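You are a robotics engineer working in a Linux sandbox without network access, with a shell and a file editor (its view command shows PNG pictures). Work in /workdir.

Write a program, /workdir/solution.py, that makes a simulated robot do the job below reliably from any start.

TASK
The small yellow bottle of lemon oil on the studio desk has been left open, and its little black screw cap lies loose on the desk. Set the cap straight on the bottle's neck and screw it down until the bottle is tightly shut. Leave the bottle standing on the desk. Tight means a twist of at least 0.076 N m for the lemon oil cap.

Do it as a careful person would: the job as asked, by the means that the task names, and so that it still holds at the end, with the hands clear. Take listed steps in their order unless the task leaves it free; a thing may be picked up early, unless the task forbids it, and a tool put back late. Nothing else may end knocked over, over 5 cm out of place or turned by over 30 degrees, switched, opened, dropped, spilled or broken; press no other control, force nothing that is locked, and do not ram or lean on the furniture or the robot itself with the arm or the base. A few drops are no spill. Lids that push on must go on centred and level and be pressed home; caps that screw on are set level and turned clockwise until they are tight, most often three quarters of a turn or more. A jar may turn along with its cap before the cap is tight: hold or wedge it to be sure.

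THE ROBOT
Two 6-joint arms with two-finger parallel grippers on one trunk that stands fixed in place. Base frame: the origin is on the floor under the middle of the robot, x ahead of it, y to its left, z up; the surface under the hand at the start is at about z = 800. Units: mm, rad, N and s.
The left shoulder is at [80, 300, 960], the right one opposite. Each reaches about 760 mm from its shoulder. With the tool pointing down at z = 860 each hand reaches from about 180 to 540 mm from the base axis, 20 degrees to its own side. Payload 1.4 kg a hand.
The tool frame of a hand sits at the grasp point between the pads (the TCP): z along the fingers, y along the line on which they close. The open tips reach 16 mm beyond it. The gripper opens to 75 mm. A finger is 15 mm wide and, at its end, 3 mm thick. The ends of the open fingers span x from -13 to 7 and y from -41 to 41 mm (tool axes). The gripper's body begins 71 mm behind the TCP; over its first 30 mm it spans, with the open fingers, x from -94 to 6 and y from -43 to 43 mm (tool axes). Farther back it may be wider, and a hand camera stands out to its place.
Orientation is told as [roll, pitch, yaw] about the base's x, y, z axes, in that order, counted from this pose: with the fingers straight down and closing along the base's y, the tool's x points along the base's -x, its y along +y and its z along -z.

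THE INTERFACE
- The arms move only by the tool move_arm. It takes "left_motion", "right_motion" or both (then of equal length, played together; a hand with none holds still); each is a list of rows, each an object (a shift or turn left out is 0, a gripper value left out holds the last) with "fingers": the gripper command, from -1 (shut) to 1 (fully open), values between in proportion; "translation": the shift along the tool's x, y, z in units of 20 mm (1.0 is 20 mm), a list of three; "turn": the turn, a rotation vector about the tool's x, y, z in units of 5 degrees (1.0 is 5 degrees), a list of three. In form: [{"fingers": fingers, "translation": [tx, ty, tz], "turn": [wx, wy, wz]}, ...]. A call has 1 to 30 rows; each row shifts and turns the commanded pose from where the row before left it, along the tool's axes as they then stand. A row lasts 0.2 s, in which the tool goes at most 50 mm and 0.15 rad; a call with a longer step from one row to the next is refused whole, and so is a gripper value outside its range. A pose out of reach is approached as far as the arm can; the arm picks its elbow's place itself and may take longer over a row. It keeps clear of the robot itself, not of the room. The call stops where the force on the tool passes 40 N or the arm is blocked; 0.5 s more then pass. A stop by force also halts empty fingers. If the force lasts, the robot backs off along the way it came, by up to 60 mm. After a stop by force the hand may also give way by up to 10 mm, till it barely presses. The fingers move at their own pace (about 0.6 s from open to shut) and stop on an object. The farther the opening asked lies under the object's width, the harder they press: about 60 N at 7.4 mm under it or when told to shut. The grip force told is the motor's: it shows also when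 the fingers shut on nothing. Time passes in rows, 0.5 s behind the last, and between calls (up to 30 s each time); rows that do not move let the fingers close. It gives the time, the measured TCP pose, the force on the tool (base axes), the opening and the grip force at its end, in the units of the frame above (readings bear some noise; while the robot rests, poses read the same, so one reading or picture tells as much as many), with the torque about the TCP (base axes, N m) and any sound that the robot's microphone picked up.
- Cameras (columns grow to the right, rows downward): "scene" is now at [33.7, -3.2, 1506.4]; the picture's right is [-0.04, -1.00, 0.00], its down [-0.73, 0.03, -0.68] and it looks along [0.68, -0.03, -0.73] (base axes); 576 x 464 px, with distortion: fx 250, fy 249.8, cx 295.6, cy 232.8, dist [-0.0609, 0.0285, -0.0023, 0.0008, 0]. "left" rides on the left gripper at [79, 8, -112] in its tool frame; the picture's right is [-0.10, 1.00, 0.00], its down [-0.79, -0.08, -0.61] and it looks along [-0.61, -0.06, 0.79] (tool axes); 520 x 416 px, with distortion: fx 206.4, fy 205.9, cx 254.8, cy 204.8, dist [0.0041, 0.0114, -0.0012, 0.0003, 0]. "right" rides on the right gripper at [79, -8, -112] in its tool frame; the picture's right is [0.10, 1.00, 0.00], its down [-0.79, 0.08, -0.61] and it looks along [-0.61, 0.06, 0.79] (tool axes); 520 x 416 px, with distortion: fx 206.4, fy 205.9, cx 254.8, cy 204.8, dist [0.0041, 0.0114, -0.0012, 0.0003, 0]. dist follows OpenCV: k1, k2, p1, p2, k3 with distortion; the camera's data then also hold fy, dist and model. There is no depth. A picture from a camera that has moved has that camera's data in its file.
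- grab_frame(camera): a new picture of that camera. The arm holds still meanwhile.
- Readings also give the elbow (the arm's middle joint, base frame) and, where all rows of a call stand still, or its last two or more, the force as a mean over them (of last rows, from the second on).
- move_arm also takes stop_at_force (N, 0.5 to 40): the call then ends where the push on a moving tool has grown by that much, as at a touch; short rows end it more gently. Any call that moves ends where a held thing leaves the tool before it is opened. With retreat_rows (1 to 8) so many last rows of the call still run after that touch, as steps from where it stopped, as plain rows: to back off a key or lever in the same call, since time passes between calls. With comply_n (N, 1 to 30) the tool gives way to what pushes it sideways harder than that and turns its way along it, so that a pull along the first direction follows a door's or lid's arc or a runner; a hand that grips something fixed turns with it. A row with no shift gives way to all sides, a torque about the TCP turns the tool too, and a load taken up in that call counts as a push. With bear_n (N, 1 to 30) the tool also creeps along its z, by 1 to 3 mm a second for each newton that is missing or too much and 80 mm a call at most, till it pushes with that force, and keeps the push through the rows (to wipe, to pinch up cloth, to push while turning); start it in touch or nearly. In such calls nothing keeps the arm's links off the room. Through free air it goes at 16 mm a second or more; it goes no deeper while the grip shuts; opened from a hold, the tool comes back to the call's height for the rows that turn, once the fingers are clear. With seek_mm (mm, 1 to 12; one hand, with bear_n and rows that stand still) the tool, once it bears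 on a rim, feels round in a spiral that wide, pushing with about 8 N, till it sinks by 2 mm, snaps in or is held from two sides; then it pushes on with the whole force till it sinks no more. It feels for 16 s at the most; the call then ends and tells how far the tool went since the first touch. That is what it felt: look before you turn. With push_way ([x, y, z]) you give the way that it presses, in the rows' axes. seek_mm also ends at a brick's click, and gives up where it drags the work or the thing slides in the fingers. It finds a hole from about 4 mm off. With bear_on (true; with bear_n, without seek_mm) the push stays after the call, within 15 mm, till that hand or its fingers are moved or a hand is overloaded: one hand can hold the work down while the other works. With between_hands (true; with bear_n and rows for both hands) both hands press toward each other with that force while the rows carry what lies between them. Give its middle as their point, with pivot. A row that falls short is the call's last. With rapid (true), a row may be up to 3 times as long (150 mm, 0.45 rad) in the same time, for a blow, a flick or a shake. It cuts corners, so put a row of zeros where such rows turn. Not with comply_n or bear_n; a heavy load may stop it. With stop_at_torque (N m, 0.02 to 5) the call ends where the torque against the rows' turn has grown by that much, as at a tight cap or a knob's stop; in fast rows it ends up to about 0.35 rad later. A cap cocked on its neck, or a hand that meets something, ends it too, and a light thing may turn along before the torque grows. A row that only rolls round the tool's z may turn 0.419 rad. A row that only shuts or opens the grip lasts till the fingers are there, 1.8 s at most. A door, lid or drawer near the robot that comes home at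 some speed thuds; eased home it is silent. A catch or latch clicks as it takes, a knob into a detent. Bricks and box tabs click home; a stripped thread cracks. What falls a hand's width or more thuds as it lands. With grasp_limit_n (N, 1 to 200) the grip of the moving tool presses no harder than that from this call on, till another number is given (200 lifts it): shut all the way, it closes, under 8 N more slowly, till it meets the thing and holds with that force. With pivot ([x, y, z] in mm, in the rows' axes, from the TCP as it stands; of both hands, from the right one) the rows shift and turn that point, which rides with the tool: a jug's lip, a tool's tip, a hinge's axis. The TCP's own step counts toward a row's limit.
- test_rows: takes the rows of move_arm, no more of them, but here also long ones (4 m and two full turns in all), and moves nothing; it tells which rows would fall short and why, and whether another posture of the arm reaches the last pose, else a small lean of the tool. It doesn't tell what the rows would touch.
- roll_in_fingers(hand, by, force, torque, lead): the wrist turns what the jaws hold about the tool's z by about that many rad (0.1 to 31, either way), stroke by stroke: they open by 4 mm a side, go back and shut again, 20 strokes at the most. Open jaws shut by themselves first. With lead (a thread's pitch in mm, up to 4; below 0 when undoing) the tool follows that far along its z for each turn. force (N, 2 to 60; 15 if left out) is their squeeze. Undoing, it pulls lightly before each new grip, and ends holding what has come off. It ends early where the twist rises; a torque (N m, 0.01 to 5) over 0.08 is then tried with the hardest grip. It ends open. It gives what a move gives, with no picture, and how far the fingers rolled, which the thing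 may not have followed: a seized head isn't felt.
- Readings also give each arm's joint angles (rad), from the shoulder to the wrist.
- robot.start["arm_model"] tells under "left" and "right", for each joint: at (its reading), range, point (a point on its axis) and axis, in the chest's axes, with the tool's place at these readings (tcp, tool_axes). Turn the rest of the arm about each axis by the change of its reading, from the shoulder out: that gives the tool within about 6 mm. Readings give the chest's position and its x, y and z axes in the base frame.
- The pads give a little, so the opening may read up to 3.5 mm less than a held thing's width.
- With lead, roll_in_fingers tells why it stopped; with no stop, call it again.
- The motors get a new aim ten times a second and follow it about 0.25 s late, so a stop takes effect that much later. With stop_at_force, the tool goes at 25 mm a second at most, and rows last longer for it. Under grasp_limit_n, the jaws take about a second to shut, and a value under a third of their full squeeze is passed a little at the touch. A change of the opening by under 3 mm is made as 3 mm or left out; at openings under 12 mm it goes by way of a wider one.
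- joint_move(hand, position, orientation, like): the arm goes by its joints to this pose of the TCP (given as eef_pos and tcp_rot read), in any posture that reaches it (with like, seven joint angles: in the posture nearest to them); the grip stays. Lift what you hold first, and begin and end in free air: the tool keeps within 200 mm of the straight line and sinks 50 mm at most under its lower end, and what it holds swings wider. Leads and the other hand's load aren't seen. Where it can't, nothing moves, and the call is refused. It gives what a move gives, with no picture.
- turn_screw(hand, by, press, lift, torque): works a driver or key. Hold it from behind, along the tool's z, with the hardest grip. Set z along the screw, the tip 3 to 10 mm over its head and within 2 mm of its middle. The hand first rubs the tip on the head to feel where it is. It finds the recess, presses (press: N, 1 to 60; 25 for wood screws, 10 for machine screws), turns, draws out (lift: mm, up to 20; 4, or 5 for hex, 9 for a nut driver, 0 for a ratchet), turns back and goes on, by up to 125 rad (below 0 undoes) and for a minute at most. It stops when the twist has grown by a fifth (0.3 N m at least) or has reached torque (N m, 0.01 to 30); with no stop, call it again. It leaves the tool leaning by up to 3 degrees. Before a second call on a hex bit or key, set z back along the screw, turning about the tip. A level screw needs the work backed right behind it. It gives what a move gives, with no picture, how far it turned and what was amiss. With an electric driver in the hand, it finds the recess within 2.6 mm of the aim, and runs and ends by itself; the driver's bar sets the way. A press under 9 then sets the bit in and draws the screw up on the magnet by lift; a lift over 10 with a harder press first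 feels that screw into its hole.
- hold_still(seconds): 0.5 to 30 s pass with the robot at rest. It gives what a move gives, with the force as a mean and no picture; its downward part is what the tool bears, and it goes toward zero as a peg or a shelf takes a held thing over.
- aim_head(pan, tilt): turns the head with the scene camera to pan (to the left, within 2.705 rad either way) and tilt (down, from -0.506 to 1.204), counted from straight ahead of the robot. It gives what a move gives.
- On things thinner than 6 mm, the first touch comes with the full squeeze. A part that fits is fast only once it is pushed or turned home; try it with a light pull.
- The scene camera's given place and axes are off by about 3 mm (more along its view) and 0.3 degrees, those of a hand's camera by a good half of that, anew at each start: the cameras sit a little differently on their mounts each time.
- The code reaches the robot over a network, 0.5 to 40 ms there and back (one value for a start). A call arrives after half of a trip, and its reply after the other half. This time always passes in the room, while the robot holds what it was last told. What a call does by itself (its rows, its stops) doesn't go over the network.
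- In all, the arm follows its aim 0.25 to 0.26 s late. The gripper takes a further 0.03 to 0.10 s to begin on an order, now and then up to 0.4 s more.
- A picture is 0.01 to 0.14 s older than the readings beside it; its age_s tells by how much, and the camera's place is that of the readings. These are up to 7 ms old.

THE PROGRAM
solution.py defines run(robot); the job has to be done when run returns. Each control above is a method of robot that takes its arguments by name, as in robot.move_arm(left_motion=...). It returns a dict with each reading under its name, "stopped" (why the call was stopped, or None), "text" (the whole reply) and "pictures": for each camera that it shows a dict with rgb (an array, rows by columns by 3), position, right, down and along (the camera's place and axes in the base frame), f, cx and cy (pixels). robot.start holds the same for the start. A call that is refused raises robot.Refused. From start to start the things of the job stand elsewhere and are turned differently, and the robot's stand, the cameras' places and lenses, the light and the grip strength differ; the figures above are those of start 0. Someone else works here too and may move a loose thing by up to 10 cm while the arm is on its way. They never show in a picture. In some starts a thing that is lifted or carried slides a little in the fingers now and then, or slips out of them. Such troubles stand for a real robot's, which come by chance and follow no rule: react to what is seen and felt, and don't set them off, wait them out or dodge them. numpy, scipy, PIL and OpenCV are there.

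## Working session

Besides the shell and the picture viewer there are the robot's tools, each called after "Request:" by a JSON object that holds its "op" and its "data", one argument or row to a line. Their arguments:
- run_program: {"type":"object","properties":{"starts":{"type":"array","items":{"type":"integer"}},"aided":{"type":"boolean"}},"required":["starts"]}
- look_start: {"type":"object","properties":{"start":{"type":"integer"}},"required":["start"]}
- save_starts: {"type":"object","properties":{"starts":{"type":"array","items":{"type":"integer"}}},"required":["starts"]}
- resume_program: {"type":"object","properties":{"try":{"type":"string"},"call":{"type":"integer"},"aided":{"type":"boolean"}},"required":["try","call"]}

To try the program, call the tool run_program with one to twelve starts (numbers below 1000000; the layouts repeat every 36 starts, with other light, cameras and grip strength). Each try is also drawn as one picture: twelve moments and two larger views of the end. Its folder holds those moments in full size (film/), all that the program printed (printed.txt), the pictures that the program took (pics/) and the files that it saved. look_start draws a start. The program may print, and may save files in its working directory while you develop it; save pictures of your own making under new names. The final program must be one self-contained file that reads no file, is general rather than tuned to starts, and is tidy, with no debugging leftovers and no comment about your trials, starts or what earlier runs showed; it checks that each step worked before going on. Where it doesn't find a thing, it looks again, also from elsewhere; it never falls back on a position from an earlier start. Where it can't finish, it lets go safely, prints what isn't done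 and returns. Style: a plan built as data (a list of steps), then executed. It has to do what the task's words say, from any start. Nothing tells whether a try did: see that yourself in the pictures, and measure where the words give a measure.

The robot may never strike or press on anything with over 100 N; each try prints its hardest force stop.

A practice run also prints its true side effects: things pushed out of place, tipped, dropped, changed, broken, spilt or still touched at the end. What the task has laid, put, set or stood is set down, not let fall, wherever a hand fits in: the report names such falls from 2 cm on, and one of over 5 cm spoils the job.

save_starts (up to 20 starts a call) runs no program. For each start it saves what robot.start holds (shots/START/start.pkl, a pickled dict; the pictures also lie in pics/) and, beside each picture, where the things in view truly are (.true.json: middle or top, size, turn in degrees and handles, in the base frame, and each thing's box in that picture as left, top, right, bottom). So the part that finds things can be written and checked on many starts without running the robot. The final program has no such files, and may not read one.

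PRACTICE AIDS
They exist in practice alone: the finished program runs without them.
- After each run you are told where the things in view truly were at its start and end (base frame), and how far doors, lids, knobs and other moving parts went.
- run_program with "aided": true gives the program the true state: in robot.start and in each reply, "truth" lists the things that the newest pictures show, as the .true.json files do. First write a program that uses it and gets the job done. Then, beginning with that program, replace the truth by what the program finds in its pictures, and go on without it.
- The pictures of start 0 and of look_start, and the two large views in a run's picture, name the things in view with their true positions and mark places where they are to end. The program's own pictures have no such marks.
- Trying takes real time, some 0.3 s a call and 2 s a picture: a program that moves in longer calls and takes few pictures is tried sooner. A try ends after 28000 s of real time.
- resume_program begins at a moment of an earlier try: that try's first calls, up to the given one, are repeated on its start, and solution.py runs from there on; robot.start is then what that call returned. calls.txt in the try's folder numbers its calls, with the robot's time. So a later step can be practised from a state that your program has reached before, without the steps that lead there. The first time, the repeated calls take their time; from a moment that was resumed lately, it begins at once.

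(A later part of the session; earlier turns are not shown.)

```bash
cd /workdir; cat src/c_job.py; cat src/z_dev.py; cat mk.sh
```

```text
# --------------------------------------------------------------------- job

Grasp = namedtuple('Grasp', 'height depth opening force looks')
GRASPS = {BOTTLE: Grasp(height=48, depth=-8, opening=75, force=30, looks=(110, 45)),
          CAP: Grasp(height=13.5, depth=9, opening=48, force=40, looks=(115, 28))}

PARK = {'left': (-10, 235, 160), 'right': (13, 220, 145)}  # yaw, reach, height
BOTTLE_LEAN = 50
UPRIGHT_REACH, BOTTLE_REACH, CAP_REACH = 432, 415, 400     # from the left arm's base
ROOM = 55            # free desk around the bottle's axis
HAND_ROOM = 68       # from the left hand's lane to the bottle's axis
CARRY_HEIGHT = 10
SEAT = 89.0          # height of the loose cap's rim on the bottle
SET_ROLL, FIRST_ROLL, LAST_ROLL, ROLL_STEP = 80, 98, 23, 3.75
START_PRESS, PRESSES = 10, (25, 25, 25, 25, 30, 30, 30)
SURE_TWIST = 0.12    # as felt; leaves a margin over the 0.076 asked for


class Job:
    def __init__(self, robot):
        self.robot = robot
        self.left, self.right = Arm(robot, 'left'), Arm(robot, 'right')
        self.bottle = self.cap = self.room = self.home = self.loose_rim = None
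        self.capped = self.tight = False
        self.aside = self.false_gap = 0.0

    # Finding things

    def views(self):
        """Pictures of the desk: from the head, and then from either hand."""
        for pan, tilt in ((0, 1.0), (-0.4, 0.85), (0.4, 1.15)):
            self.robot.aim_head(pan=pan, tilt=tilt)
            yield View(self.robot.grab_frame(camera='scene')['pictures']['scene'])
        for arm in (self.left, self.right):
            yaw = arm.bearing(DESK_GRID.mean(0))
            arm.move(arm.ahead(yaw, 280, 170), facing(yaw, 20))
            view = arm.look()
            self.park(arm)
            yield view

    def look_over_desk(self):
        self.park(self.left)
        self.park(self.right)
        self.bottle = self.cap = None
        for view in self.views():
            if not self.bottle:
                self.bottle, overview = find(view, BOTTLE, DESK_GRID, (10, 0.5, 0.2)), view
            if not self.bottle:
                continue
            self.capped = self.tight or bool(find(view, CAP, square(self.bottle.at(SEAT), 8, 2), (10, 3, 0.2)))
            if not (self.capped or self.left.holding):
                self.cap = find(view, CAP, DESK_GRID, (10, 0.5, 0.2))
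            if self.cap or self.capped or self.left.holding:
                self.room = free_room(overview, self.bottle, self.cap)
                return
        raise Trouble(f'the {"cap" if self.bottle else "bottle"} is not to be seen')

    def locate(self, arm, view, shape, foot):
        feet = square(foot * [1, 1, 0] + DESK * UP, 30, 2)
        pose = find(view, shape, feet, (10, 8, 4 if shape is BOTTLE else 2))
        if not pose:
            raise Trouble(f'the {shape.name} is not where it was')
        return arm.level_by(pose) if shape is BOTTLE and arm is self.left else pose

    def mind_bottle(self, cap):
        """Before the left hand goes down to the cap: see that the bottle is clear, and level by it."""
        bottle = find(self.left.look(), BOTTLE, square(cap.foot, 160, 4), (10, 8, 4))
        if bottle and self.lane_gap(cap.foot, bottle.foot) < HAND_ROOM - 20:
            raise Trouble('the bottle stands in the way')
        if bottle and level_distance(bottle.foot, self.bottle.foot) < 40:
            self.left.level_by(bottle)

    # Choosing places

    def room_at(self, point):
        return self.room[level_distance(DESK_GRID, point).argmin()]

    def first_free(self, spots):
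        return max(spots, key=lambda spot: min(self.room_at(spot), ROOM))

    def lane_gap(self, goal, foot):
        """How far the foot is from the lane that the left hand needs to reach the goal."""
        yaw = self.left.bearing(goal)
        lane = self.left.ahead(yaw, 240, 0), goal + 50 * heading(yaw)
        return level_distance(foot, nearest_on_way(*lane, foot))

    def bottle_spot(self):
        """Where the cap is to be screwed on: within upright reach, and well to the right of the cap."""
        arm, foot = self.left, self.bottle.foot
        if arm.reach(foot) < UPRIGHT_REACH and self.room_at(foot) > ROOM - 15 and arm.bearing(foot) < -33:
            return foot
        wanted = np.clip(arm.bearing(self.cap.foot) - 13, -50, -42) if self.cap else -45
        return self.first_free([arm.ahead(yaw, BOTTLE_REACH, 0) for yaw in np.arange(wanted, -25, 0.5)])

    def cap_spot(self):
        """Where the cap is to be picked up: within upright reach, and clear of the bottle's spot."""
        arm, foot, beside = self.left, self.cap.foot, self.bottle_spot()
        if arm.reach(foot) < UPRIGHT_REACH and self.lane_gap(foot, beside) > HAND_ROOM:
            return foot
        return arm.ahead(max(arm.bearing(foot), arm.bearing(beside) + 12), CAP_REACH, 0)

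    def blocks_cap(self, foot):
        way = np.linspace(self.cap.foot, self.cap_spot(), 5)
        return min(self.lane_gap(place, foot) for place in way) < HAND_ROOM

    # Handling things

    def park(self, arm):
        yaw, reach, height = PARK[arm.side]
        if np.linalg.norm(arm.position - arm.ahead(yaw, reach, height)) < 20:
            return
        now = arm.bearing(arm.position)
        rise = max(DESK + height - 10 - arm.position[2], 0)
        arm.shift(rise * UP - 0.3 * rise * heading(now))
        arm.move(arm.ahead(now, min(arm.reach(arm.position), 300), height), facing(now, 10))
        arm.move(arm.ahead(yaw, reach, height), facing(yaw))

    def take(self, arm, shape, pose, lean):
        """Come in along the arm's own line, look twice on the way, and grip."""
        grasp, yaw = GRASPS[shape], arm.bearing(pose.foot)
        axes, back = facing(yaw, lean), -facing(yaw, 0.6 * lean)[:, 2]

        def place(distance):
            return pose.at(grasp.height) - grasp.depth * axes[:, 2] + distance * back

        arm.open(grasp.opening)
        arm.move(arm.ahead(yaw, 260, 150), facing(yaw, lean / 3))
        arm.move(arm.ahead(yaw, min(arm.reach(place(110)), 330 + 3 * lean), 150), axes)
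        for distance in grasp.looks:
            arm.settle(place(distance), axes, within=3 if distance > 50 else 1.5)
            if shape is CAP and distance > 50:
                self.mind_bottle(pose)
            pose = self.locate(arm, arm.look(), shape, pose.foot)
        arm.settle(place(0), axes, within=1, pace=10)
        arm.grip(shape, grasp.force)

    def carry(self, arm, shape, pose, stops, lean):
        """Take the thing, carry it low over the desk along these points, and stand it at the last."""
        self.take(arm, shape, pose, lean)
        standing, lead = arm.position[2], GRASPS[shape].depth * np.sin(np.radians(lean))
        arm.lift(CARRY_HEIGHT - 2)
        for stop in stops:
            start = arm.position
            goal = stop * [1, 1, 0] - lead * heading(arm.bearing(stop)) + (standing + CARRY_HEIGHT) * UP
            for place in np.linspace(start, goal, int(level_distance(start, goal) / 40) + 2)[1:]:
                arm.move(place, facing(arm.bearing(place), lean), pace=10)
        self.set_down(arm, standing)
        arm.shift(-60 * facing(arm.bearing(arm.position), 0.6 * lean)[:, 2], pace=10)
        self.look_over_desk()

    def set_down(self, arm, expected):
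        arm.lower(expected)
        arm.open(GRASPS[arm.holding].opening)

    def carry_bottle(self, spot):
        start, stops = self.bottle.foot, [spot]
        if self.cap:
            passing = nearest_on_way(start, spot, self.cap.foot) - self.cap.foot
            if np.linalg.norm(passing) < 60:
                stops.insert(0, self.cap.foot + 80 * unit(passing))
        self.carry(self.right, BOTTLE, self.bottle, stops, BOTTLE_LEAN)
        if level_distance(self.bottle.foot, spot) > 30:
            raise Trouble('the bottle does not stand where it was put')

    # Making things ready

    def put_cap_down(self):
        arm = self.left
        spots = [arm.ahead(yaw, CAP_REACH, 0) for yaw in range(-50, -20)]
        spot = max(spots, key=lambda at: min(self.room_at(at), self.lane_gap(at, self.bottle.foot) - 20))
        yaw, standing = arm.bearing(spot), GRASPS[CAP].height + GRASPS[CAP].depth
        for height in (150, standing + 20):
            arm.settle(spot + height * UP, facing(yaw), within=3)
        self.set_down(arm, DESK + standing)
        self.look_over_desk()

    def clear_way(self):
        spot = self.bottle_spot()
        if self.blocks_cap(spot):
            yaw = self.left.bearing(self.cap.foot) - 13
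            spot = self.first_free([self.left.ahead(yaw, reach, 0) for reach in range(BOTTLE_REACH, 600, 5)])
        self.take_bottle_to(spot)
        if self.bottle_in_way():
            raise Trouble('the bottle is still in the way')

    def bring_cap(self):
        lean = np.clip((self.left.reach(self.cap.foot) - 400) / 5.3, 10, 45)
        self.carry(self.left, CAP, self.cap, [self.cap_spot()], lean)
        if self.cap_misplaced():
            raise Trouble('the cap does not stand where it was put')

    def bring_bottle(self):
        self.take_bottle_to(self.bottle_spot())
        if self.bottle_misplaced() or self.cap_misplaced():
            raise Trouble('the bottle does not stand within reach and clear of the cap')

    def take_bottle_to(self, spot):
        if self.home is None:
            self.home = self.bottle.foot
        self.carry_bottle(spot)

    def pick_cap(self):
        self.take(self.left, CAP, self.cap, 0)
        self.cap = None

    # Setting the cap on

    def hover(self):
        """Bring the left hand level above the bottle, a little beyond it, so that the top shows."""
        arm, height = self.left, BOTTLE.height + 46
        now, yaw = arm.bearing(arm.position), arm.bearing(self.bottle.foot) + SET_ROLL
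        arm.settle(arm.ahead(now, min(arm.reach(arm.position), 385), height), facing(now), within=4)
        for beyond in (25, 12):
            arm.settle(self.bottle.at(height) + beyond * heading(yaw), facing(yaw), within=3)
            self.bottle = self.locate(arm, arm.look(), BOTTLE, self.bottle.foot)

    def aim_cap(self):
        """The way from the middle of the held cap's rim to the middle of the neck's top."""
        arm, view = self.left, self.left.look()
        foot = arm.position + arm.axes @ [0, 0, GRASPS[CAP].depth + GRASPS[CAP].height]
        cap, support = fit(view, CAP, Pose(foot, -arm.axes[:, 2]), (4, 3, 2))
        if support < 0.5:
            raise Trouble('the cap does not sit well in the fingers')
        bottle, support = fit(view, BOTTLE, self.bottle, (3, 3, 0.1), CAP.solids(cap))
        if support < 0.4:
            raise Trouble('the bottle is not where it was')
        self.bottle, self.aside = Pose(bottle.foot, UP), (cap.foot - arm.position) @ arm.axes[:, 1]
        sight = cap.foot - view.origin
        return self.bottle.at(BOTTLE.height) - cap.foot + self.false_gap * sight / sight[2]

    def feed_cap(self):
        """Steer the cap down by sight. Tells whether it went over the neck."""
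        arm, pressed = self.left, 0.0
        for _ in range(50):
            way = self.aim_cap()
            gap, height = max(-way[2], 0), arm.position[2]
            if way[2] > 3.5:
                return True
            if pressed > 7:
                self.false_gap = np.clip(self.false_gap - way[2], -3, 3)
                break
            centred = np.clip(2 - 2 * level_distance(way, 0) / (0.7 + 0.2 * abs(way[2] + 0.5)), -0.3, 1)
            down = centred * min(1.5 + 0.3 * gap, 6)
            arm.shift(way * [0.7, 0.7, 0] - down * UP)
            pressed = max(pressed + down - height + arm.position[2], 0) * (gap < 3)
        return False

    def set_cap(self):
        arm, self.false_gap = self.left, 0.0
        for _ in range(6):
            if self.feed_cap():
                break
            arm.lift(4)
        else:
            raise Trouble('the cap does not go onto the neck')
        self.capped = True
        for _ in range(8):
            way = self.aim_cap()
            if way[2] > BOTTLE.height - SEAT - 4:
                break
            arm.shift(way * [0.5, 0.5, 0] - 3 * UP)
        arm.open(GRASPS[CAP].opening)

    # Screwing it down

    def rim_height(self):
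        """Look at the capped bottle from above it. Tells how high the cap's rim stands on it."""
        view = self.left.look()
        cover = CAP.solids(Pose(self.bottle.at(SEAT - 1.5), UP))
        bottle, support = fit(view, BOTTLE, self.bottle, (5, 5, 1), cover)
        cap, cap_support = fit(view, CAP, Pose(bottle.at(SEAT - 1.5), bottle.axis), (0.5, 3, 1))
        if min(support, cap_support) < 0.4:
            raise Trouble('the capped bottle is not where it was')
        self.bottle = self.left.level_by(bottle)
        return (cap.foot - bottle.foot) @ bottle.axis

    def over_cap(self, roll):
        """The pose in which the open fingers stand around the cap."""
        axes = facing(self.left.bearing(self.bottle.foot) + roll)
        return self.bottle.at(SEAT + 20) - self.aside * axes[:, 1], axes

    def wind_back(self):
        """Turn the open hand back for the next stroke. Tells the height of the cap's rim."""
        place, axes = self.over_cap(FIRST_ROLL + 10)
        self.left.open(GRASPS[CAP].opening)
        self.left.settle(place + 10 * UP, axes, within=3, pace=10)
        return self.rim_height()

    def stroke(self, press):
        """One clockwise stroke, with the bottle pressed onto the desk. Tells whether the twist rose."""
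        arm, idle, twists = self.left, [], [0.0] * 6
        for roll in FIRST_ROLL + np.array([8, 6, 4, 2, 0]):
            arm.move(*self.over_cap(roll))
            idle.append(arm.read('ft_torque')[2])
        arm.settle(*self.over_cap(FIRST_ROLL), within=0.7)
        arm.grip(CAP, 60)
        for _ in range(4):
            arm.press(press)
        for _ in np.arange(LAST_ROLL, FIRST_ROLL, ROLL_STEP):
            arm.press(press, ROLL_STEP)
            twists = twists[1:] + [arm.read('ft_torque')[2] - np.mean(idle)]
            if np.mean(twists) > SURE_TWIST:
                break
        arm.relax()
        return np.mean(twists) > SURE_TWIST

    def start_thread(self):
        rim = self.wind_back()
        self.stroke(START_PRESS)
        self.loose_rim = rim

    def tighten_cap(self):
        self.wind_back()
        for press in PRESSES:
            resists = self.stroke(press)
            if self.wind_back() < self.loose_rim - 1 and resists:
                self.tight = True
                return
        raise Trouble('the cap does not come down tight')

    def return_bottle(self):
        self.carry_bottle(self.home)

    def make_safe(self):
        """Stand what is held low on the desk and let it go; a cap that is held high stays in hand."""
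        for arm in (self.left, self.right):
            if not arm.holding:
                arm.open()
            elif self.capped and arm.holding is CAP:
                arm.relax()
                arm.open()
            elif arm.position[2] < DESK + BOTTLE.body:
                self.set_down(arm, DESK + GRASPS[arm.holding].height)

    # When a step is called for

    def always(self):
        return True

    def cap_in_hand(self):
        return bool(self.left.holding)

    def cap_on_desk(self):
        return bool(self.cap)

    def bottle_in_way(self):
        return self.cap_on_desk() and self.blocks_cap(self.bottle.foot)

    def cap_misplaced(self):
        return self.cap_on_desk() and level_distance(self.cap.foot, self.cap_spot()) > 0

    def bottle_misplaced(self):
        return self.not_tight() and level_distance(self.bottle.foot, self.bottle_spot()) > 0

    def not_started(self):
        return self.loose_rim is None

    def not_tight(self):
        return not self.tight

    def bottle_away(self):
        return self.home is not None and level_distance(self.bottle.foot, self.home) > 30


Step = namedtuple('Step', 'name needed action')
CLEAR_HANDS = [Step('let go', Job.always, Job.make_safe),
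               Step('look over the desk', Job.always, Job.look_over_desk),
               Step('put the cap down again', Job.cap_in_hand, Job.put_cap_down)]
PLAN = CLEAR_HANDS + [
    Step('move the bottle out of the way', Job.bottle_in_way, Job.clear_way),
    Step('stand the cap within upright reach', Job.cap_misplaced, Job.bring_cap),
    Step('stand the bottle within upright reach', Job.bottle_misplaced, Job.bring_bottle),
    Step('pick the cap up', Job.cap_on_desk, Job.pick_cap),
    Step('bring the hand above the bottle', Job.not_tight, Job.hover),
    Step('set the cap on the neck', Job.cap_in_hand, Job.set_cap),
    Step('start the thread', Job.not_started, Job.start_thread),
    Step('tighten the cap', Job.not_tight, Job.tighten_cap),
    Step('withdraw', Job.always, Job.look_over_desk),
    Step('stand the bottle back in its place', Job.bottle_away, Job.return_bottle)]
ROUNDS = 6


def execute(job, plan):
    """Carry out the steps that are called for, in their order. Tells whether all of them worked."""
    for step in plan:
        try:
            if step.needed(job):
                step.action(job)
        except Trouble as trouble:
            print(f'Could not {step.name}: {trouble}.')
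            return False
    return True


def run(robot):
    job = Job(robot)
    if any(execute(job, PLAN) for _ in range(ROUNDS)):
        print('The bottle is tightly shut and stands on the desk.')
        return
    execute(job, CLEAR_HANDS)
    print('Not done:', 'the bottle is not back in its place.' if job.tight else 'the cap is not screwed tight.')


# ======================= development logging =======================
import builtins, pickle, functools, traceback
np.set_printoptions(precision=1, suppress=True, linewidth=170)
_f = open('log.txt', 'w'); _L = {'pics': [], 'fits': []}; _S = {'calls': 0, 'truth': ''}
def _log(*a):
    if not _S.get('quiet') or 'aim_cap' in a[0] or '!' in a[0]: builtins.print(*a, file=_f, flush=True)
def print(*a): builtins.print(*a); _log('PRINT', *a)
class _Proxy:
    def __init__(s, r): s._r = r; s.start = r.start; s.Refused = r.Refused
    def __getattr__(s, n):
        f = getattr(s._r, n)
        def g(**k):
            _S['calls'] += 1; r = f(**k)
            if n == 'grab_frame':
                t = {x['name'][10:]: x for x in r.get('truth') or [] if 'lemon' in x['name']}
                _L['pics'].append((k['camera'], r['pictures'][k['camera']], t))
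                _log(f" pic{len(_L['pics'])-1} @{_S['calls']} {k['camera']}", *[f"{a[0]}{[int(c) for c in v['centre']]} t{v['tilt']} y{int(v['yaw'])}" for a, v in t.items()])
            elif 'text' in r:
                e = [l for l in r['text'].split('\n') if not l.startswith(('left_', 'right_', 'chest', 'head', 'time', 'left joints', 'right joints'))]
                if e and 'bear_n' not in k and n == 'move_arm': _log('   !', ' | '.join(x[:200] for x in e))
                _L.setdefault('moves', []).append((_S['calls'], n, k, {a: b for a, b in r.items() if a not in ('pictures', 'truth', 'arm_model')}))
            return r
        return g
_fit = fit
def fit(view, shape, guess, spread, covered=()):
    p, q = _fit(view, shape, guess, spread, covered)
    _L['fits'].append(dict(pic=len(_L['pics']) - 1, shape=shape.name, guess=tuple(guess), spread=spread, covered=covered, pose=tuple(p), q=q, origin=view.origin, axes=view.axes, hidden=np.packbits(view.hidden)))
    if _L['pics'][-1][0] != 'scene' or q > .5: _log(f"    fit{len(_L['fits'])-1} {shape.name} {p.foot} ax{np.degrees(p.axis[:2])} q{q:.2f}")
    return p, q
def _wrap(cls, name, show):
    f = getattr(cls, name)
    @functools.wraps(f)
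    def g(s, *a, **k):
        c = _S['calls']; r = f(s, *a, **k); _log(f"  {name} @{c}-{_S['calls']}", show(s, r, *a, **k)); return r
    setattr(cls, name, g)
_wrap(Arm, 'lower', lambda s, r, *a, **k: f'{s.position} F{s.read("ft_force")}')
_wrap(Arm, 'lift', lambda s, r, *a, **k: f'{s.position} F{s.read("ft_force")}')
_wrap(Arm, 'grip', lambda s, r, *a, **k: f'{s.side} {s.position} w{s.read("gripper_width")} lev{np.degrees(s.levelling[:2, 2])}')
_wrap(Job, 'rim_height', lambda s, r: f'{r:.2f}')
def _aim(s, r):
    c = Pose(*_L['fits'][-2]['pose']); u = unit((c.foot - _L['fits'][-2]['origin']) * [1, 1, 0]); M = np.array([u, np.cross(UP, u), UP]); t = _L['pics'][-1][2]
    tr = M @ (np.array(t['bottle']['centre']) - t['cap']['centre'] + [0, 0, 63]) if len(t) == 2 else ''
    _L.setdefault('aims', []).append((M @ r, tr, s.false_gap, len(_L['fits']) - 1))
    return f"p{len(_L['pics'])-1} f{len(_L['fits'])-1} way{M @ r} true{tr} cap{(c.foot - s.left.position) @ s.left.axes} q{_L['fits'][-2]['q']:.1f},{_L['fits'][-1]['q']:.1f} fg{s.false_gap:.1f}"
_wrap(Job, 'aim_cap', _aim)
def _quiet(f):
    def g(*a):
        _S['quiet'] = True
        try: return f(*a)
        finally: _S['quiet'] = False
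    return g
Job.aim_cap = _quiet(Job.aim_cap)
def _tw(s, r, *a, **k):
    m = [x for x in _L['moves'] if x[1] == 'move_arm']; g = max(i for i, x in enumerate(m) if 'grasp_limit_n' in x[2])
    return f'{r} Tz ' + ' '.join(('*' if 'grasp_limit_n' in x[2] else '') + str(round(100 * x[3]['left_ft_torque'][2])) for x in m[g - 6:])
_wrap(Job, 'stroke', _tw)
def _step(name, f):
    def g(job): _log('==', name, '@', _S['calls']); return f(job)
    return g
PLAN = [Step(p.name, p.needed, _step(p.name, p.action)) for p in PLAN]
_run = run
def run(robot):
    try: _run(_Proxy(robot))
    except Exception: _log(traceback.format_exc()); raise
    finally: pickle.dump(_L, open('log.pkl', 'wb'))
#!/bin/bash
cd /workdir
if [ "$1" = final ]; then cat src/a_vision.py src/b_arm.py src/c_job.py > solution.py
else cat src/a_vision.py src/b_arm.py src/c_job.py src/z_dev.py $1 > solution.py; fi
python -c "import ast;ast.parse(open('/workdir/solution.py').read())"
```

```bash
cd /workdir; cat src/a_vision.py; cat kin.py; cat x1.py
```

```text
"""Screw the black cap onto the lemon oil bottle.

The right hand stands the bottle where the left hand can work upright above it.
The left hand sets the cap on the neck by its own camera, runs it down in
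strokes and tightens it while it presses the bottle onto the desk.
Units: mm, N, N m; angles in degrees.
"""
from collections import namedtuple

import cv2
import numpy as np
from scipy.ndimage import gaussian_filter1d, map_coordinates
from scipy.spatial.transform import Rotation

DESK = 800.0
UP = np.array([0.0, 0.0, 1.0])


# ---------------------------------------------------------------- geometry

def unit(vector):
    return vector / np.linalg.norm(vector, axis=-1, keepdims=True)


def heading(yaw):
    return np.array([np.cos(np.radians(yaw)), np.sin(np.radians(yaw)), 0.0])


def tipped(axis):
    """The shortest rotation that takes the vertical to this axis."""
    return Rotation.align_vectors([axis], [UP])[0].as_matrix()


def angle_between(a, b):
    return np.degrees(np.arccos(np.clip(unit(a) @ unit(b), -1, 1)))


def square(middle, reach, pitch):
    """A level grid of points around the middle."""
    marks = np.arange(-reach, reach + 1, pitch)
    x, y = np.meshgrid(marks, marks)
    return middle + np.column_stack([x.ravel(), y.ravel(), np.zeros(x.size)])


def nearest_on_way(start, end, points):
    way = end - start
    share = np.clip((points - start) @ way / max(way @ way, 1e-6), 0, 1)
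    return start + np.multiply.outer(share, way)


def level_distance(a, b):
    return np.linalg.norm((a - b)[..., :2], axis=-1)


class Pose(namedtuple('Pose', 'foot axis')):
    """Where a round thing is: the middle of its bottom, and its axis."""

    def at(self, height):
        return self.foot + height * self.axis

    def carry(self, points):
        return self.foot + points @ tipped(self.axis).T


class Shape:
    """A round thing made of convex parts, each a list of (radius, height)."""

    def __init__(self, name, colour, lone, *parts):
        self.name, self.colour, self.lone = name, colour, lone
        self.radius, self.body = max(parts[0])
        self.height = parts[-1][-1][1]
        ring = np.array([heading(yaw) for yaw in range(0, 360, 6)])
        self.parts = [np.vstack([r * ring + h * UP for r, h in part]) for part in parts]

    def solids(self, pose):
        return [pose.carry(part) for part in self.parts]


BOTTLE = Shape('bottle', 'yellow', 0.5, [(22.2, 0), (23, 2), (23, 69.8), (9.8, 86.3)],
               [(7.9, 86.3), (7.9, 104)], [(7.9, 104)])
CAP = Shape('cap', 'black', 1.5, [(11, 0), (11, 21), (10, 22)])
DESK_PITCH = 4
EDGE_NOISE = 0.6
DESK_GRID = square(np.array([460, -40, DESK]), 280, DESK_PITCH)
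DESK_SIDE = int(np.sqrt(len(DESK_GRID)))


# ------------------------------------------------------------------ vision

class View:
    """One picture with its camera, and what in it is hidden by the own hand."""

    def __init__(self, picture, lean=np.eye(3), pivot=np.zeros(3)):
        self.rgb = picture['rgb'].astype(np.float32)
        self.origin = pivot + lean @ (np.array(picture['position']) - pivot)
        axes = [picture['right'], picture['down'], picture['along']]
        self.axes = Rotation.from_matrix(axes).as_matrix() @ lean.T
        self.focal = np.array([picture['f'], picture.get('fy', picture['f'])])
        self.centre = np.array([picture['cx'], picture['cy']])
        self.distortion = picture.get('dist', [0] * 5)
        self.hidden = np.zeros(self.rgb.shape[:2], np.uint8)
        r, g, b = cv2.split(cv2.GaussianBlur(self.rgb, (0, 0), 0.7))
        warmth = np.log(np.maximum(r - b, 0) + 12)
        self.maps = {'yellow': np.clip((2 * g - r - b) / (r + g + b + 30) / 0.15, -0.3, 1),
                     'black': (np.log(100) - warmth) / 1.5}

    def project(self, points):
        local = (points - self.origin) @ self.axes.T
        flat = local[..., :2] / np.maximum(local[..., 2:], 1)
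        x, y = np.moveaxis(np.clip(flat, -2, 2), -1, 0)
        k1, k2, p1, p2, k3 = self.distortion
        rr = x * x + y * y
        gain = 1 + rr * (k1 + rr * (k2 + rr * k3))
        bent = [x * gain + 2 * p1 * x * y + p2 * (rr + 2 * x * x),
                y * gain + 2 * p2 * x * y + p1 * (rr + 2 * y * y)]
        return np.stack(bent, -1) * self.focal + self.centre

    def mask(self, solids, margin):
        """The pixels covered by convex solids, each given by its corners."""
        mask = np.zeros_like(self.hidden)
        for corners in solids:
            hull = cv2.convexHull(np.round(self.project(corners)).astype(np.int32))
            cv2.fillConvexPoly(mask, hull, 1)
        return cv2.dilate(mask, cv2.getStructuringElement(cv2.MORPH_ELLIPSE, (2 * margin + 1,) * 2))


def sample(image, pixels, outside=0.0):
    where = [pixels[..., 1], pixels[..., 0]]
    return map_coordinates(image, where, output=np.float32, order=1, cval=outside)


def search(view, shape, feet):
    """How well the shape, standing upright, shows at each of these places."""
    sight = unit(feet + shape.body / 2 * UP - view.origin)
    across = unit(np.cross(sight, UP))
    frames = np.stack([across, np.cross(UP, across), np.cross(across, sight), 0 * sight + UP], 1)
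    r, h, gap = shape.radius, shape.body, 6
    inside = [(s * r, 0, 0, level * h) for s in (-0.6, 0, 0.6) for level in (0.2, 0.5, 0.8)]
    inside += [(s * r, -0.5 * r, 0, 0.1 * h) for s in (-0.4, 0.4)]
    inside += [(s * r, 0.2 * r, 0, h) for s in (-0.4, 0.4)]
    around = [(s * (r + gap), 0, 0, level * h) for s in (-1, 1) for level in (0, 0.5, 1)]
    around += [(x * (r + gap), -y * r, -y * gap, 0) for x, y, _ in map(heading, (45, 90, 135))]
    around += [(x * (r + gap), y * r, y * gap, h) for x, y, _ in map(heading, (45, 135))]
    around += [(0, r, gap, shape.height)]

    def colours(offsets):
        pixels = view.project(feet[:, None] + np.array(offsets) @ frames)
        seen = sample(view.hidden, pixels, outside=1) < 0.5
        return np.ma.array(sample(view.maps[shape.colour], pixels), mask=~seen)

    inner, outer = colours(inside), colours(around)
    score = inner.mean(1) - outer.mean(1) - shape.lone * outer.std(1)
    return np.where((inner.count(1) >= 9) & (outer.count(1) >= 7), score.filled(-1), -1)


def outline(view, shape, pose, hidden):
    """Visible points of the parts' outlines, in the shape's frame.

    Also gives their normals in the picture, and which of them lie before another part.
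    Of those, only the rim of a flat top shows well enough to be used.
    """
    solids, found = shape.solids(pose), []
    from_above = angle_between(view.origin - pose.at(shape.height), pose.axis) < 70
    for index, part in enumerate(shape.parts):
        pixels = view.project(solids[index])
        hull = cv2.convexHull(pixels.astype(np.float32), returnPoints=False)[:, 0]
        hull = np.append(hull, hull[0])
        edges = np.diff(pixels[hull], axis=0)
        run = np.append(0, np.cumsum(np.linalg.norm(edges, axis=1)))
        marks = np.arange(0.5, run[-1], 1.5)
        points = np.column_stack([np.interp(marks, run, column) for column in part[hull].T])
        normals = unit(edges[np.searchsorted(run, marks) - 1] @ [[0, -1], [1, 0]])
        pixels = view.project(pose.carry(points))
        inner = sample(view.mask(solids[:index], 0), pixels + 1.5 * normals) > 0.5
        covered = sample(hidden | view.mask(solids[index + 1:], 1), pixels, outside=1) > 0.5
        seen = ~covered & (~inner | (from_above and np.ptp(part[:, 2]) == 0))
        found.append((points[seen], normals[seen], inner[seen]))
    return [np.concatenate(column) for column in zip(*found)]


def find_edges(view, shape, pixels, normals, inner, reach):
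    """How far out along each normal the shape's edge lies, and how clear it is (0 to 1)."""
    steps = np.arange(-reach - 2, reach + 2.01, 0.25)
    lines = pixels[:, None] + steps[:, None] * normals[:, None]
    colour = np.stack([sample(channel, lines) for channel in cv2.split(view.rgb)], -1)
    slope = np.linalg.norm(gaussian_filter1d(colour, 2.5, axis=1, order=1), axis=-1) * 4
    member = sample(view.maps[shape.colour], lines)
    drop = np.clip(member[:, :-16] - member[:, 16:], 0, 0.6) / 0.6
    drop[inner] = reach <= 3
    before, here, after = slope[:, 7:-9], slope[:, 8:-8], slope[:, 9:-7]
    clarity = ((here >= before) & (here > after)) * drop * here ** 2 / (here ** 2 + 80)
    best = np.arange(len(pixels)), clarity.argmax(1)
    bend = np.maximum(2 * here - before - after, 1e-3)[best]
    shift = np.clip((after - before)[best] / bend / 2, -0.5, 0.5)
    return steps[8:-8][best[1]] + 0.25 * shift, clarity[best]


def fit(view, shape, guess, spread, covered=()):
    """Refine a pose by the outline; gives it with the share of the outline that agrees.

    spread tells how far off the guess may be: sideways, in height and in tilt.
    """
    def placed(change):
        return Pose(guess.foot + change[:3], unit(guess.axis + np.append(change[3:], 0)))

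    hidden = view.hidden | view.mask(covered, 2)
    prior = np.diag(np.array([spread[0], spread[0], spread[1], *np.radians([spread[2]] * 2)]) ** -2.0)
    change = np.zeros(5)
    for reach in (7, 5, 3, 2, 1.5):
        points, normals, inner = outline(view, shape, placed(change), hidden)
        if np.sum(~inner) < 12:
            return guess, 0.0
        pixels = view.project(placed(change).carry(points))
        offsets, clarity = find_edges(view, shape, pixels, normals, inner, reach)
        edges = pixels + offsets[:, None] * normals

        def misses(trial):
            return np.sum((view.project(placed(trial).carry(points)) - edges) * normals, axis=1)

        miss = misses(change)
        slopes = np.column_stack([(misses(change + d) - miss) / 1e-3 for d in 1e-3 * np.eye(5)])
        for _ in range(6):
            weighted = slopes.T * clarity / (1 + (miss / (0.25 * reach)) ** 2) / EDGE_NOISE ** 2
            step = -np.linalg.solve(weighted @ slopes + prior, weighted @ miss + prior @ change)
            change, miss = change + step, miss + slopes @ step
    return placed(change), np.mean(((np.abs(miss) < 0.8) & (clarity > 0.05))[~inner])


def find(view, shape, feet, spread, covered=()):
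    """The pose of the shape, if it stands at one of these places, else None."""
    scores = search(view, shape, feet)
    best, best_merit = None, 0.2
    for _ in range(3):
        foot, score = feet[scores.argmax()], scores.max()
        if score <= best_merit:
            break
        pose, support = fit(view, shape, Pose(foot, UP), spread, covered)
        if score * support > best_merit:
            best, best_merit = pose, score * support
        scores = np.where(level_distance(feet, foot) < 1.5 * shape.radius, -1, scores)
    return best


def free_room(view, bottle, cap):
    """For each point of DESK_GRID, the distance to the desk's edge or to any other thing."""
    ours = view.mask(BOTTLE.solids(bottle) + (CAP.solids(cap) if cap else []), 3)
    pixels = view.project(DESK_GRID)
    warmth = sample(view.rgb[..., 0] - view.rgb[..., 2], pixels)
    wood = warmth > 0.45 * np.percentile(warmth, 70)
    free = (wood | (sample(ours, pixels) > 0)).reshape(DESK_SIDE, DESK_SIDE)
    between_arms = np.abs(DESK_GRID[::DESK_SIDE, 1]) < 160
    before_edge = free[between_arms].mean(0) < 0.45
    room = cv2.distanceTransform(np.uint8(free & ~before_edge), cv2.DIST_L2, 5) * DESK_PITCH
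    patches = cv2.connectedComponents(np.uint8(room > 20))[1].ravel()
    return room.ravel() * (patches == patches[room.argmax()])
import numpy as np, pickle
from scipy.spatial.transform import Rotation as Rot
from scipy.optimize import least_squares
R0=np.diag([-1.,1,-1])
def rpy(r): return Rot.from_euler('xyz',r).as_matrix()@R0
class Arm:
    def __init__(s,start,hand):
        m=start['arm_model'][hand]; s.idx=[0,1,3,4,5,6]
        s.at=np.array(m['at'])[s.idx]; s.rng=np.array(m['range'])[s.idx]
        c=np.array(start['chest position'])
        s.pt=np.array(m['point'])[s.idx]+c; s.ax=np.array(m['axis'])[s.idx]; s.ax/=np.linalg.norm(s.ax,axis=1)[:,None]
        s.tcp=np.array(m['tcp'])+c; s.R=np.array(m['tool_axes']).T
    def fk(s,q,full=False):
        R=np.eye(3);t=np.zeros(3);P=[]
        for i in range(6):
            P.append(R@s.pt[i]+t)
            Ri=Rot.from_rotvec(s.ax[i]*(q[i]-s.at[i])).as_matrix()
            t=t+R@(s.pt[i]-Ri@s.pt[i]);R=R@Ri
        if full: return R@s.tcp+t,R@s.R,P
        return R@s.tcp+t,R@s.R
    def ik(s,p,R,q0=None):
        q0=s.at if q0 is None else q0
        def f(q):
            a,B=s.fk(q); return np.r_[a-p,200*Rot.from_matrix(B@R.T).as_rotvec()]
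        r=least_squares(f,np.clip(q0,s.rng[:,0]+1e-3,s.rng[:,1]-1e-3),bounds=(s.rng[:,0],s.rng[:,1]))
        return r.x,np.linalg.norm(r.fun)
def ori(yaw,lean,roll=0):
    return Rot.from_euler('z',yaw).as_matrix()@Rot.from_euler('y',-lean).as_matrix()@R0@Rot.from_euler('z',roll).as_matrix()
if __name__=='__main__':
    s=pickle.load(open('shots/0/start.pkl','rb'))
    np.set_printoptions(precision=2,suppress=True,linewidth=150)
    L=Arm(s,'left');Rr=Arm(s,'right')
    print(rpy(s['right_tcp_rot']),Rr.R)
    for name,A,b in(('L',L,(60,300)),('R',Rr,(60,-300))):
      for cap in [(430,40),(430,90),(480,40),(480,90),(530,-10),(530,90),(480,-10),(600,-60)]:
        yaw=np.arctan2(cap[1]-b[1],cap[0]-b[0])
        out=[]
        for lean in (0,10,20,30,45):
            q,e=A.ik(np.r_[cap,820],ori(yaw,np.radians(lean))); out.append(round(e))
        print(name,cap,round(np.hypot(cap[0]-b[0],cap[1]-b[1])),out)
    print('left vertical, z, dist vs roll')
    for z in(915,950):
      for d in (300,340,380,420,440,460):
        print(z,d,[ (round(A[1]),round(A[0][3],2)) for A in [L.ik(np.r_[60+d,300,z],ori(0,0,r)) for r in (-1.5,-.75,0,.75,1.5)]])
    print('right side grip')
    for d in (300,340,380,450,520,600,680):
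        print(d,[ (round(A[1]),A[0][1:4].round(2).tolist()) for A in [Rr.ik(np.r_[60+d,-300,845],ori(0,np.radians(l))) for l in (45,60,75,90)]])

def mkarm(r, side, lev):
    a = Arm.__new__(Arm); a.robot, a.side, a.reading = r, side, r.start
    a.base = np.array([60, 300 if side == 'left' else -300, DESK]); a.holding = None
    a.levelling = tipped(unit(np.append(np.radians(lev), 1)))
    a.model = r.start.get('arm_model', {}).get(side) or MODEL
    return a
MODEL = {'at': [-0.00559, 0.13806, 0.0, 2.0642, 0.93899, 1.56469, -0.00436], 'point': [[60.0, 300.0, -40.9], [80.0, 300.1, 0.0], [80.0, 300.1, 0.0], [116.3, 300.3, 261.5], [349.5, 301.6, 165.3], [389.0, 301.9, 91.3], [349.5, 301.4, 56.0]], 'axis': [[0.0, 0.0, -1.0], [-0.0056, 1.0, 0.0], [0.0, 0.0, 0.0], [-0.0056, 1.0, 0.0], [-0.0056, 1.0, 0.0], [1.0, 0.0056, 0.0003], [-0.0004, 0.0061, 1.0]], 'tcp': [305.6, 300.6, -75.0]}
STIFFNESS = np.array([80, 80, 80, 80, 10, 10, 10.])
def compliance(self):
    turn, shift, joints = np.eye(3), np.zeros(3), []
    for point, axis, change in zip(self.model['point'], self.model['axis'], self.read('joint angles') - self.model['at']):
        point, axis = turn @ point + shift, turn @ axis
        joints.append((point, axis))
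        step = Rotation.from_rotvec(axis * change).as_matrix()
        turn, shift = step @ turn, point + step @ (shift - point)
    tcp = turn @ self.model['tcp'] + shift
    J = np.array([[*np.cross(axis, tcp - point) / 1000, *axis] for point, axis in joints])
    return J.T / STIFFNESS @ J
def press(self, force, roll=0, gain=.5):
    want = np.append(force * UP @ self.levelling, np.zeros(3))
    excess = np.append(self.read('ft_force'), self.read('ft_torque')) - want
    excess[5] = 0
    d = gain * compliance(self) @ excess
    self.shift(1000 * d[:3], d[3:] @ self.read_axes + np.radians([0, 0, roll]))
def tru(r, arm, tag):
    t = {x['name'][10:]: x for x in r._r.grab_frame(camera='left')['truth'] if 'lemon' in x['name']}
    b, c = t.get('bottle'), t.get('cap')
    e = np.degrees(np.cross(-UP, arm.axes[:, 2]))[:2]
    _log(tag, arm.position, 'tilt', e, 'F', arm.read('ft_force'), 'T', np.round(arm.read('ft_torque') * 100), '| b', b and (*map(int,b['centre']), b['tilt'], b['yaw']), 'c', c and (*map(int,c['centre']), c['yaw']))
def run(robot):
    r = _Proxy(robot); arm = mkarm(r, 'left', [4.6, -0.9]); arm.play([{}])
    tru(r, arm, 'start')
    for f in (15, 25, 25, 25, 25):
        press(arm, f); tru(r, arm, f'p{f}')
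    for i in range(20):
        press(arm, 25, 3.75)
        if i % 2: tru(r, arm, f'r{i}')
    for f in (10, 0, 0, 0, 0):
        press(arm, f); tru(r, arm, f'p{f}')
    arm.open(48); tru(r, arm, 'open')
    pickle.dump(_L, open('log.pkl', 'wb'))
```

```bash
cd /workdir; grep -n "def stroke" -A60 src_v1/c_job.py | head -120; ls runs; cat last.sh mv.py stiff.py; cat k3.py
```

```text
243:    def stroke(self, press, step, enough=np.inf):
244-        """One clockwise stroke of the cap. Gives the greatest lasting twist."""
245-        arm = self.left
246-        home = arm.bearing(self.bottle.foot)
247-
248-        def place(roll):
249-            return self.bottle.at(SEAT + 20) - self.aside * facing(home + roll)[:, 1]
250-
251-        arm.open(GRASPS[CAP].opening)
252-        arm.settle(place(FIRST_ROLL) + 10 * UP, facing(home + FIRST_ROLL + 10), within=3, pace=10)
253-        self.see_capped_bottle()
254-        idle = []
255-        for roll in FIRST_ROLL + np.array([8, 6, 4, 2, 0]):
256-            arm.move(place(roll), facing(home + roll))
257-            idle.append(arm.read('ft_torque')[2])
258-        arm.settle(place(FIRST_ROLL), facing(home + FIRST_ROLL), within=0.7)
259-        arm.grip(CAP, 60)
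260-        middle, twists = arm.position, [0.0] * 5
261-        arm.play([{}] * int(4 + press / 2), bear_n=press)
262-        for roll in np.arange(FIRST_ROLL - step, LAST_ROLL - 0.1, -step):
263-            arm.shift((middle - arm.position) * [0.5, 0.5, 0], arm.turn_to(facing(home + roll)), bear_n=press)
264-            twists.append(arm.read('ft_torque')[2] - np.mean(idle))
265-            if np.mean(twists[-6:]) > enough:
266-                break
267-        arm.play([{}] * int(4 + press / 2), bear_n=1)
268-        arm.open(GRASPS[CAP].opening)
269-        return np.convolve(twists, np.ones(6) / 6, 'valid').max()
270-
271-    def run_cap_down(self):
272-        for _ in range(3):
273-            self.stroke(RUN_PRESS, 12.5)
274-
275-    def tighten_cap(self):
276-        for _ in range(5):
277-            if self.stroke(TIGHT_PRESS, 3.75, SURE_TWIST) > SURE_TWIST:
278-                return
279-        raise Trouble('the twist does not rise')
280-
281-    def withdraw(self):
282-        self.left.shift(12 * UP, pace=5)
283-        self.see_capped_bottle()
284-        self.look_over_desk()
285-
286-    def make_safe(self):
287-        """Stand what is held low on the desk and let it go; a cap that is held high stays in hand."""
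288-        for arm in (self.left, self.right):
289-            if not arm.holding or self.capped and arm.holding is CAP:
290-                arm.open()
291-            elif arm.position[2] < DESK + BOTTLE.body:
292-                self.set_down(arm)
293-
294-
295-PLAN = [('look over the desk', Job.look_over_desk),
296-        ('stand the bottle within upright reach', Job.bring_bottle),
297-        ('stand the cap within upright reach', Job.bring_cap),
298-        ('pick the cap up', Job.pick_cap),
299-        ('set the cap on the neck', Job.set_cap),
300-        ('run the cap down', Job.run_cap_down),
301-        ('tighten the cap', Job.tighten_cap),
302-        ('withdraw', Job.withdraw)]
303-
003_start0
004_start21
005_start27
006_start13
007_start13
008_start13
009_start13
010_start13
011_start13
012_start13
013_start13
014_start13
015_start13
016_start13
017_start13
018_start13
019_start13
020_start13
021_start13
022_start13
023_start13
024_start13
025_start0
025_start21
025_start27
025_start5
026_start5
027_start5
028_start0
028_start12
028_start18
028_start21
028_start30
028_start4
#!/bin/bash
d=$(ls -d /workdir/runs/* | tail -1); echo $d; cut -c1-${1:-200} $d/log.txt; tail -1 $d/calls.txt
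import sys; from ovl import *
np.set_printoptions(precision=1,suppress=True,linewidth=200)
from scipy.spatial.transform import Rotation as R
L=load(sys.argv[1]);a,b=int(sys.argv[2]),int(sys.argv[3])
for n,name,k,r in L['moves']:
    if a<=n<=b and name=='move_arm':
        s='left' if 'left_motion' in k else 'right';rows=k[s+'_motion']
        ax=R.from_euler('xyz',r[s+'_tcp_rot']).as_matrix()@np.diag([-1,1,-1])
        d=ax@sum(np.array(x.get('translation',[0,0,0])) for x in rows)*20
        print(n,s[0],'d',d,'p',np.array(r[s+'_eef_pos']),'rot',np.degrees(r[s+'_tcp_rot']),'F',np.array(r[s+'_ft_force']),'T',np.round(np.array(r[s+'_ft_torque'])*100).astype(int),'w',r[s+'_gripper_width'],{x:y for x,y in k.items() if 'motion' not in x} or '')
import sys; from ovl import *
import kin
np.set_printoptions(precision=2,suppress=True,linewidth=200)
from scipy.spatial.transform import Rotation as R
def jac(A,q):
    p,Rt=A.fk(q);J=np.zeros((6,6))
    for i in range(6):
        d=np.zeros(6);d[i]=1e-5;p2,R2=A.fk(q+d);J[:3,i]=(p2-p)/1e-5/1000;J[3:,i]=R.from_matrix(R2@Rt.T).as_rotvec()/1e-5
    return J
def go(run,st,a,b,every=1):
    S=pickle.load(open(f'shots/{st}/start.pkl','rb'));L=load(run);s='left';A=kin.Arm(S,s);P=None
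    for n,name,k,r in L['moves']:
        if name!='move_arm' or not a<=n<=b: continue
        q=np.array(r[s+'_joint angles'])[A.idx];W=np.r_[r[s+'_ft_force'],r[s+'_ft_torque']];J=jac(A,q);tau=-J.T@W
        if P is None: P,Rc=A.fk(q)
        else:
            for x in k[s+'_motion']:
                P=P+Rc@np.array(x.get('translation',[0,0,0.]))*20;Rc=Rc@R.from_rotvec(np.radians(np.array(x.get('turn',[0,0,0.]))*5)).as_matrix()
        qc,e=A.ik(P,Rc,q)
        if (n-a)%every==0: print(n,'dq',np.degrees(qc-q).round(1),'tau',tau.round(1),'tauFz',(-J[2]*W[2]).round(1),'q',np.degrees(q).round(0))
if __name__=='__main__': go(sys.argv[1],int(sys.argv[2]),int(sys.argv[3]),int(sys.argv[4]),int(sys.argv[5]))
from kin import *
s=pickle.load(open('shots/0/start.pkl','rb'));L=Arm(s,'left');L.rng[3]=[-3,3]
print('joint4 excess over its limit (deg) for an upright tool; rows: height,roll; cols reach')
D=(370,385,400,415,430);print(' '*10,D)
for z in (22,50,110,150):
  for roll in (0,23,45,60,80):
    print(f'{z:4d} {roll:4d} ',[round(np.degrees(L.ik(np.r_[60+d,300,800+z],ori(np.radians(roll),0))[0][3]-1.536),1) for d in D])
for roll in (98,110,120,125): print(roll,np.degrees(L.ik(np.r_[60+410,300,910],ori(np.radians(roll),0))[0]).round(0))
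```

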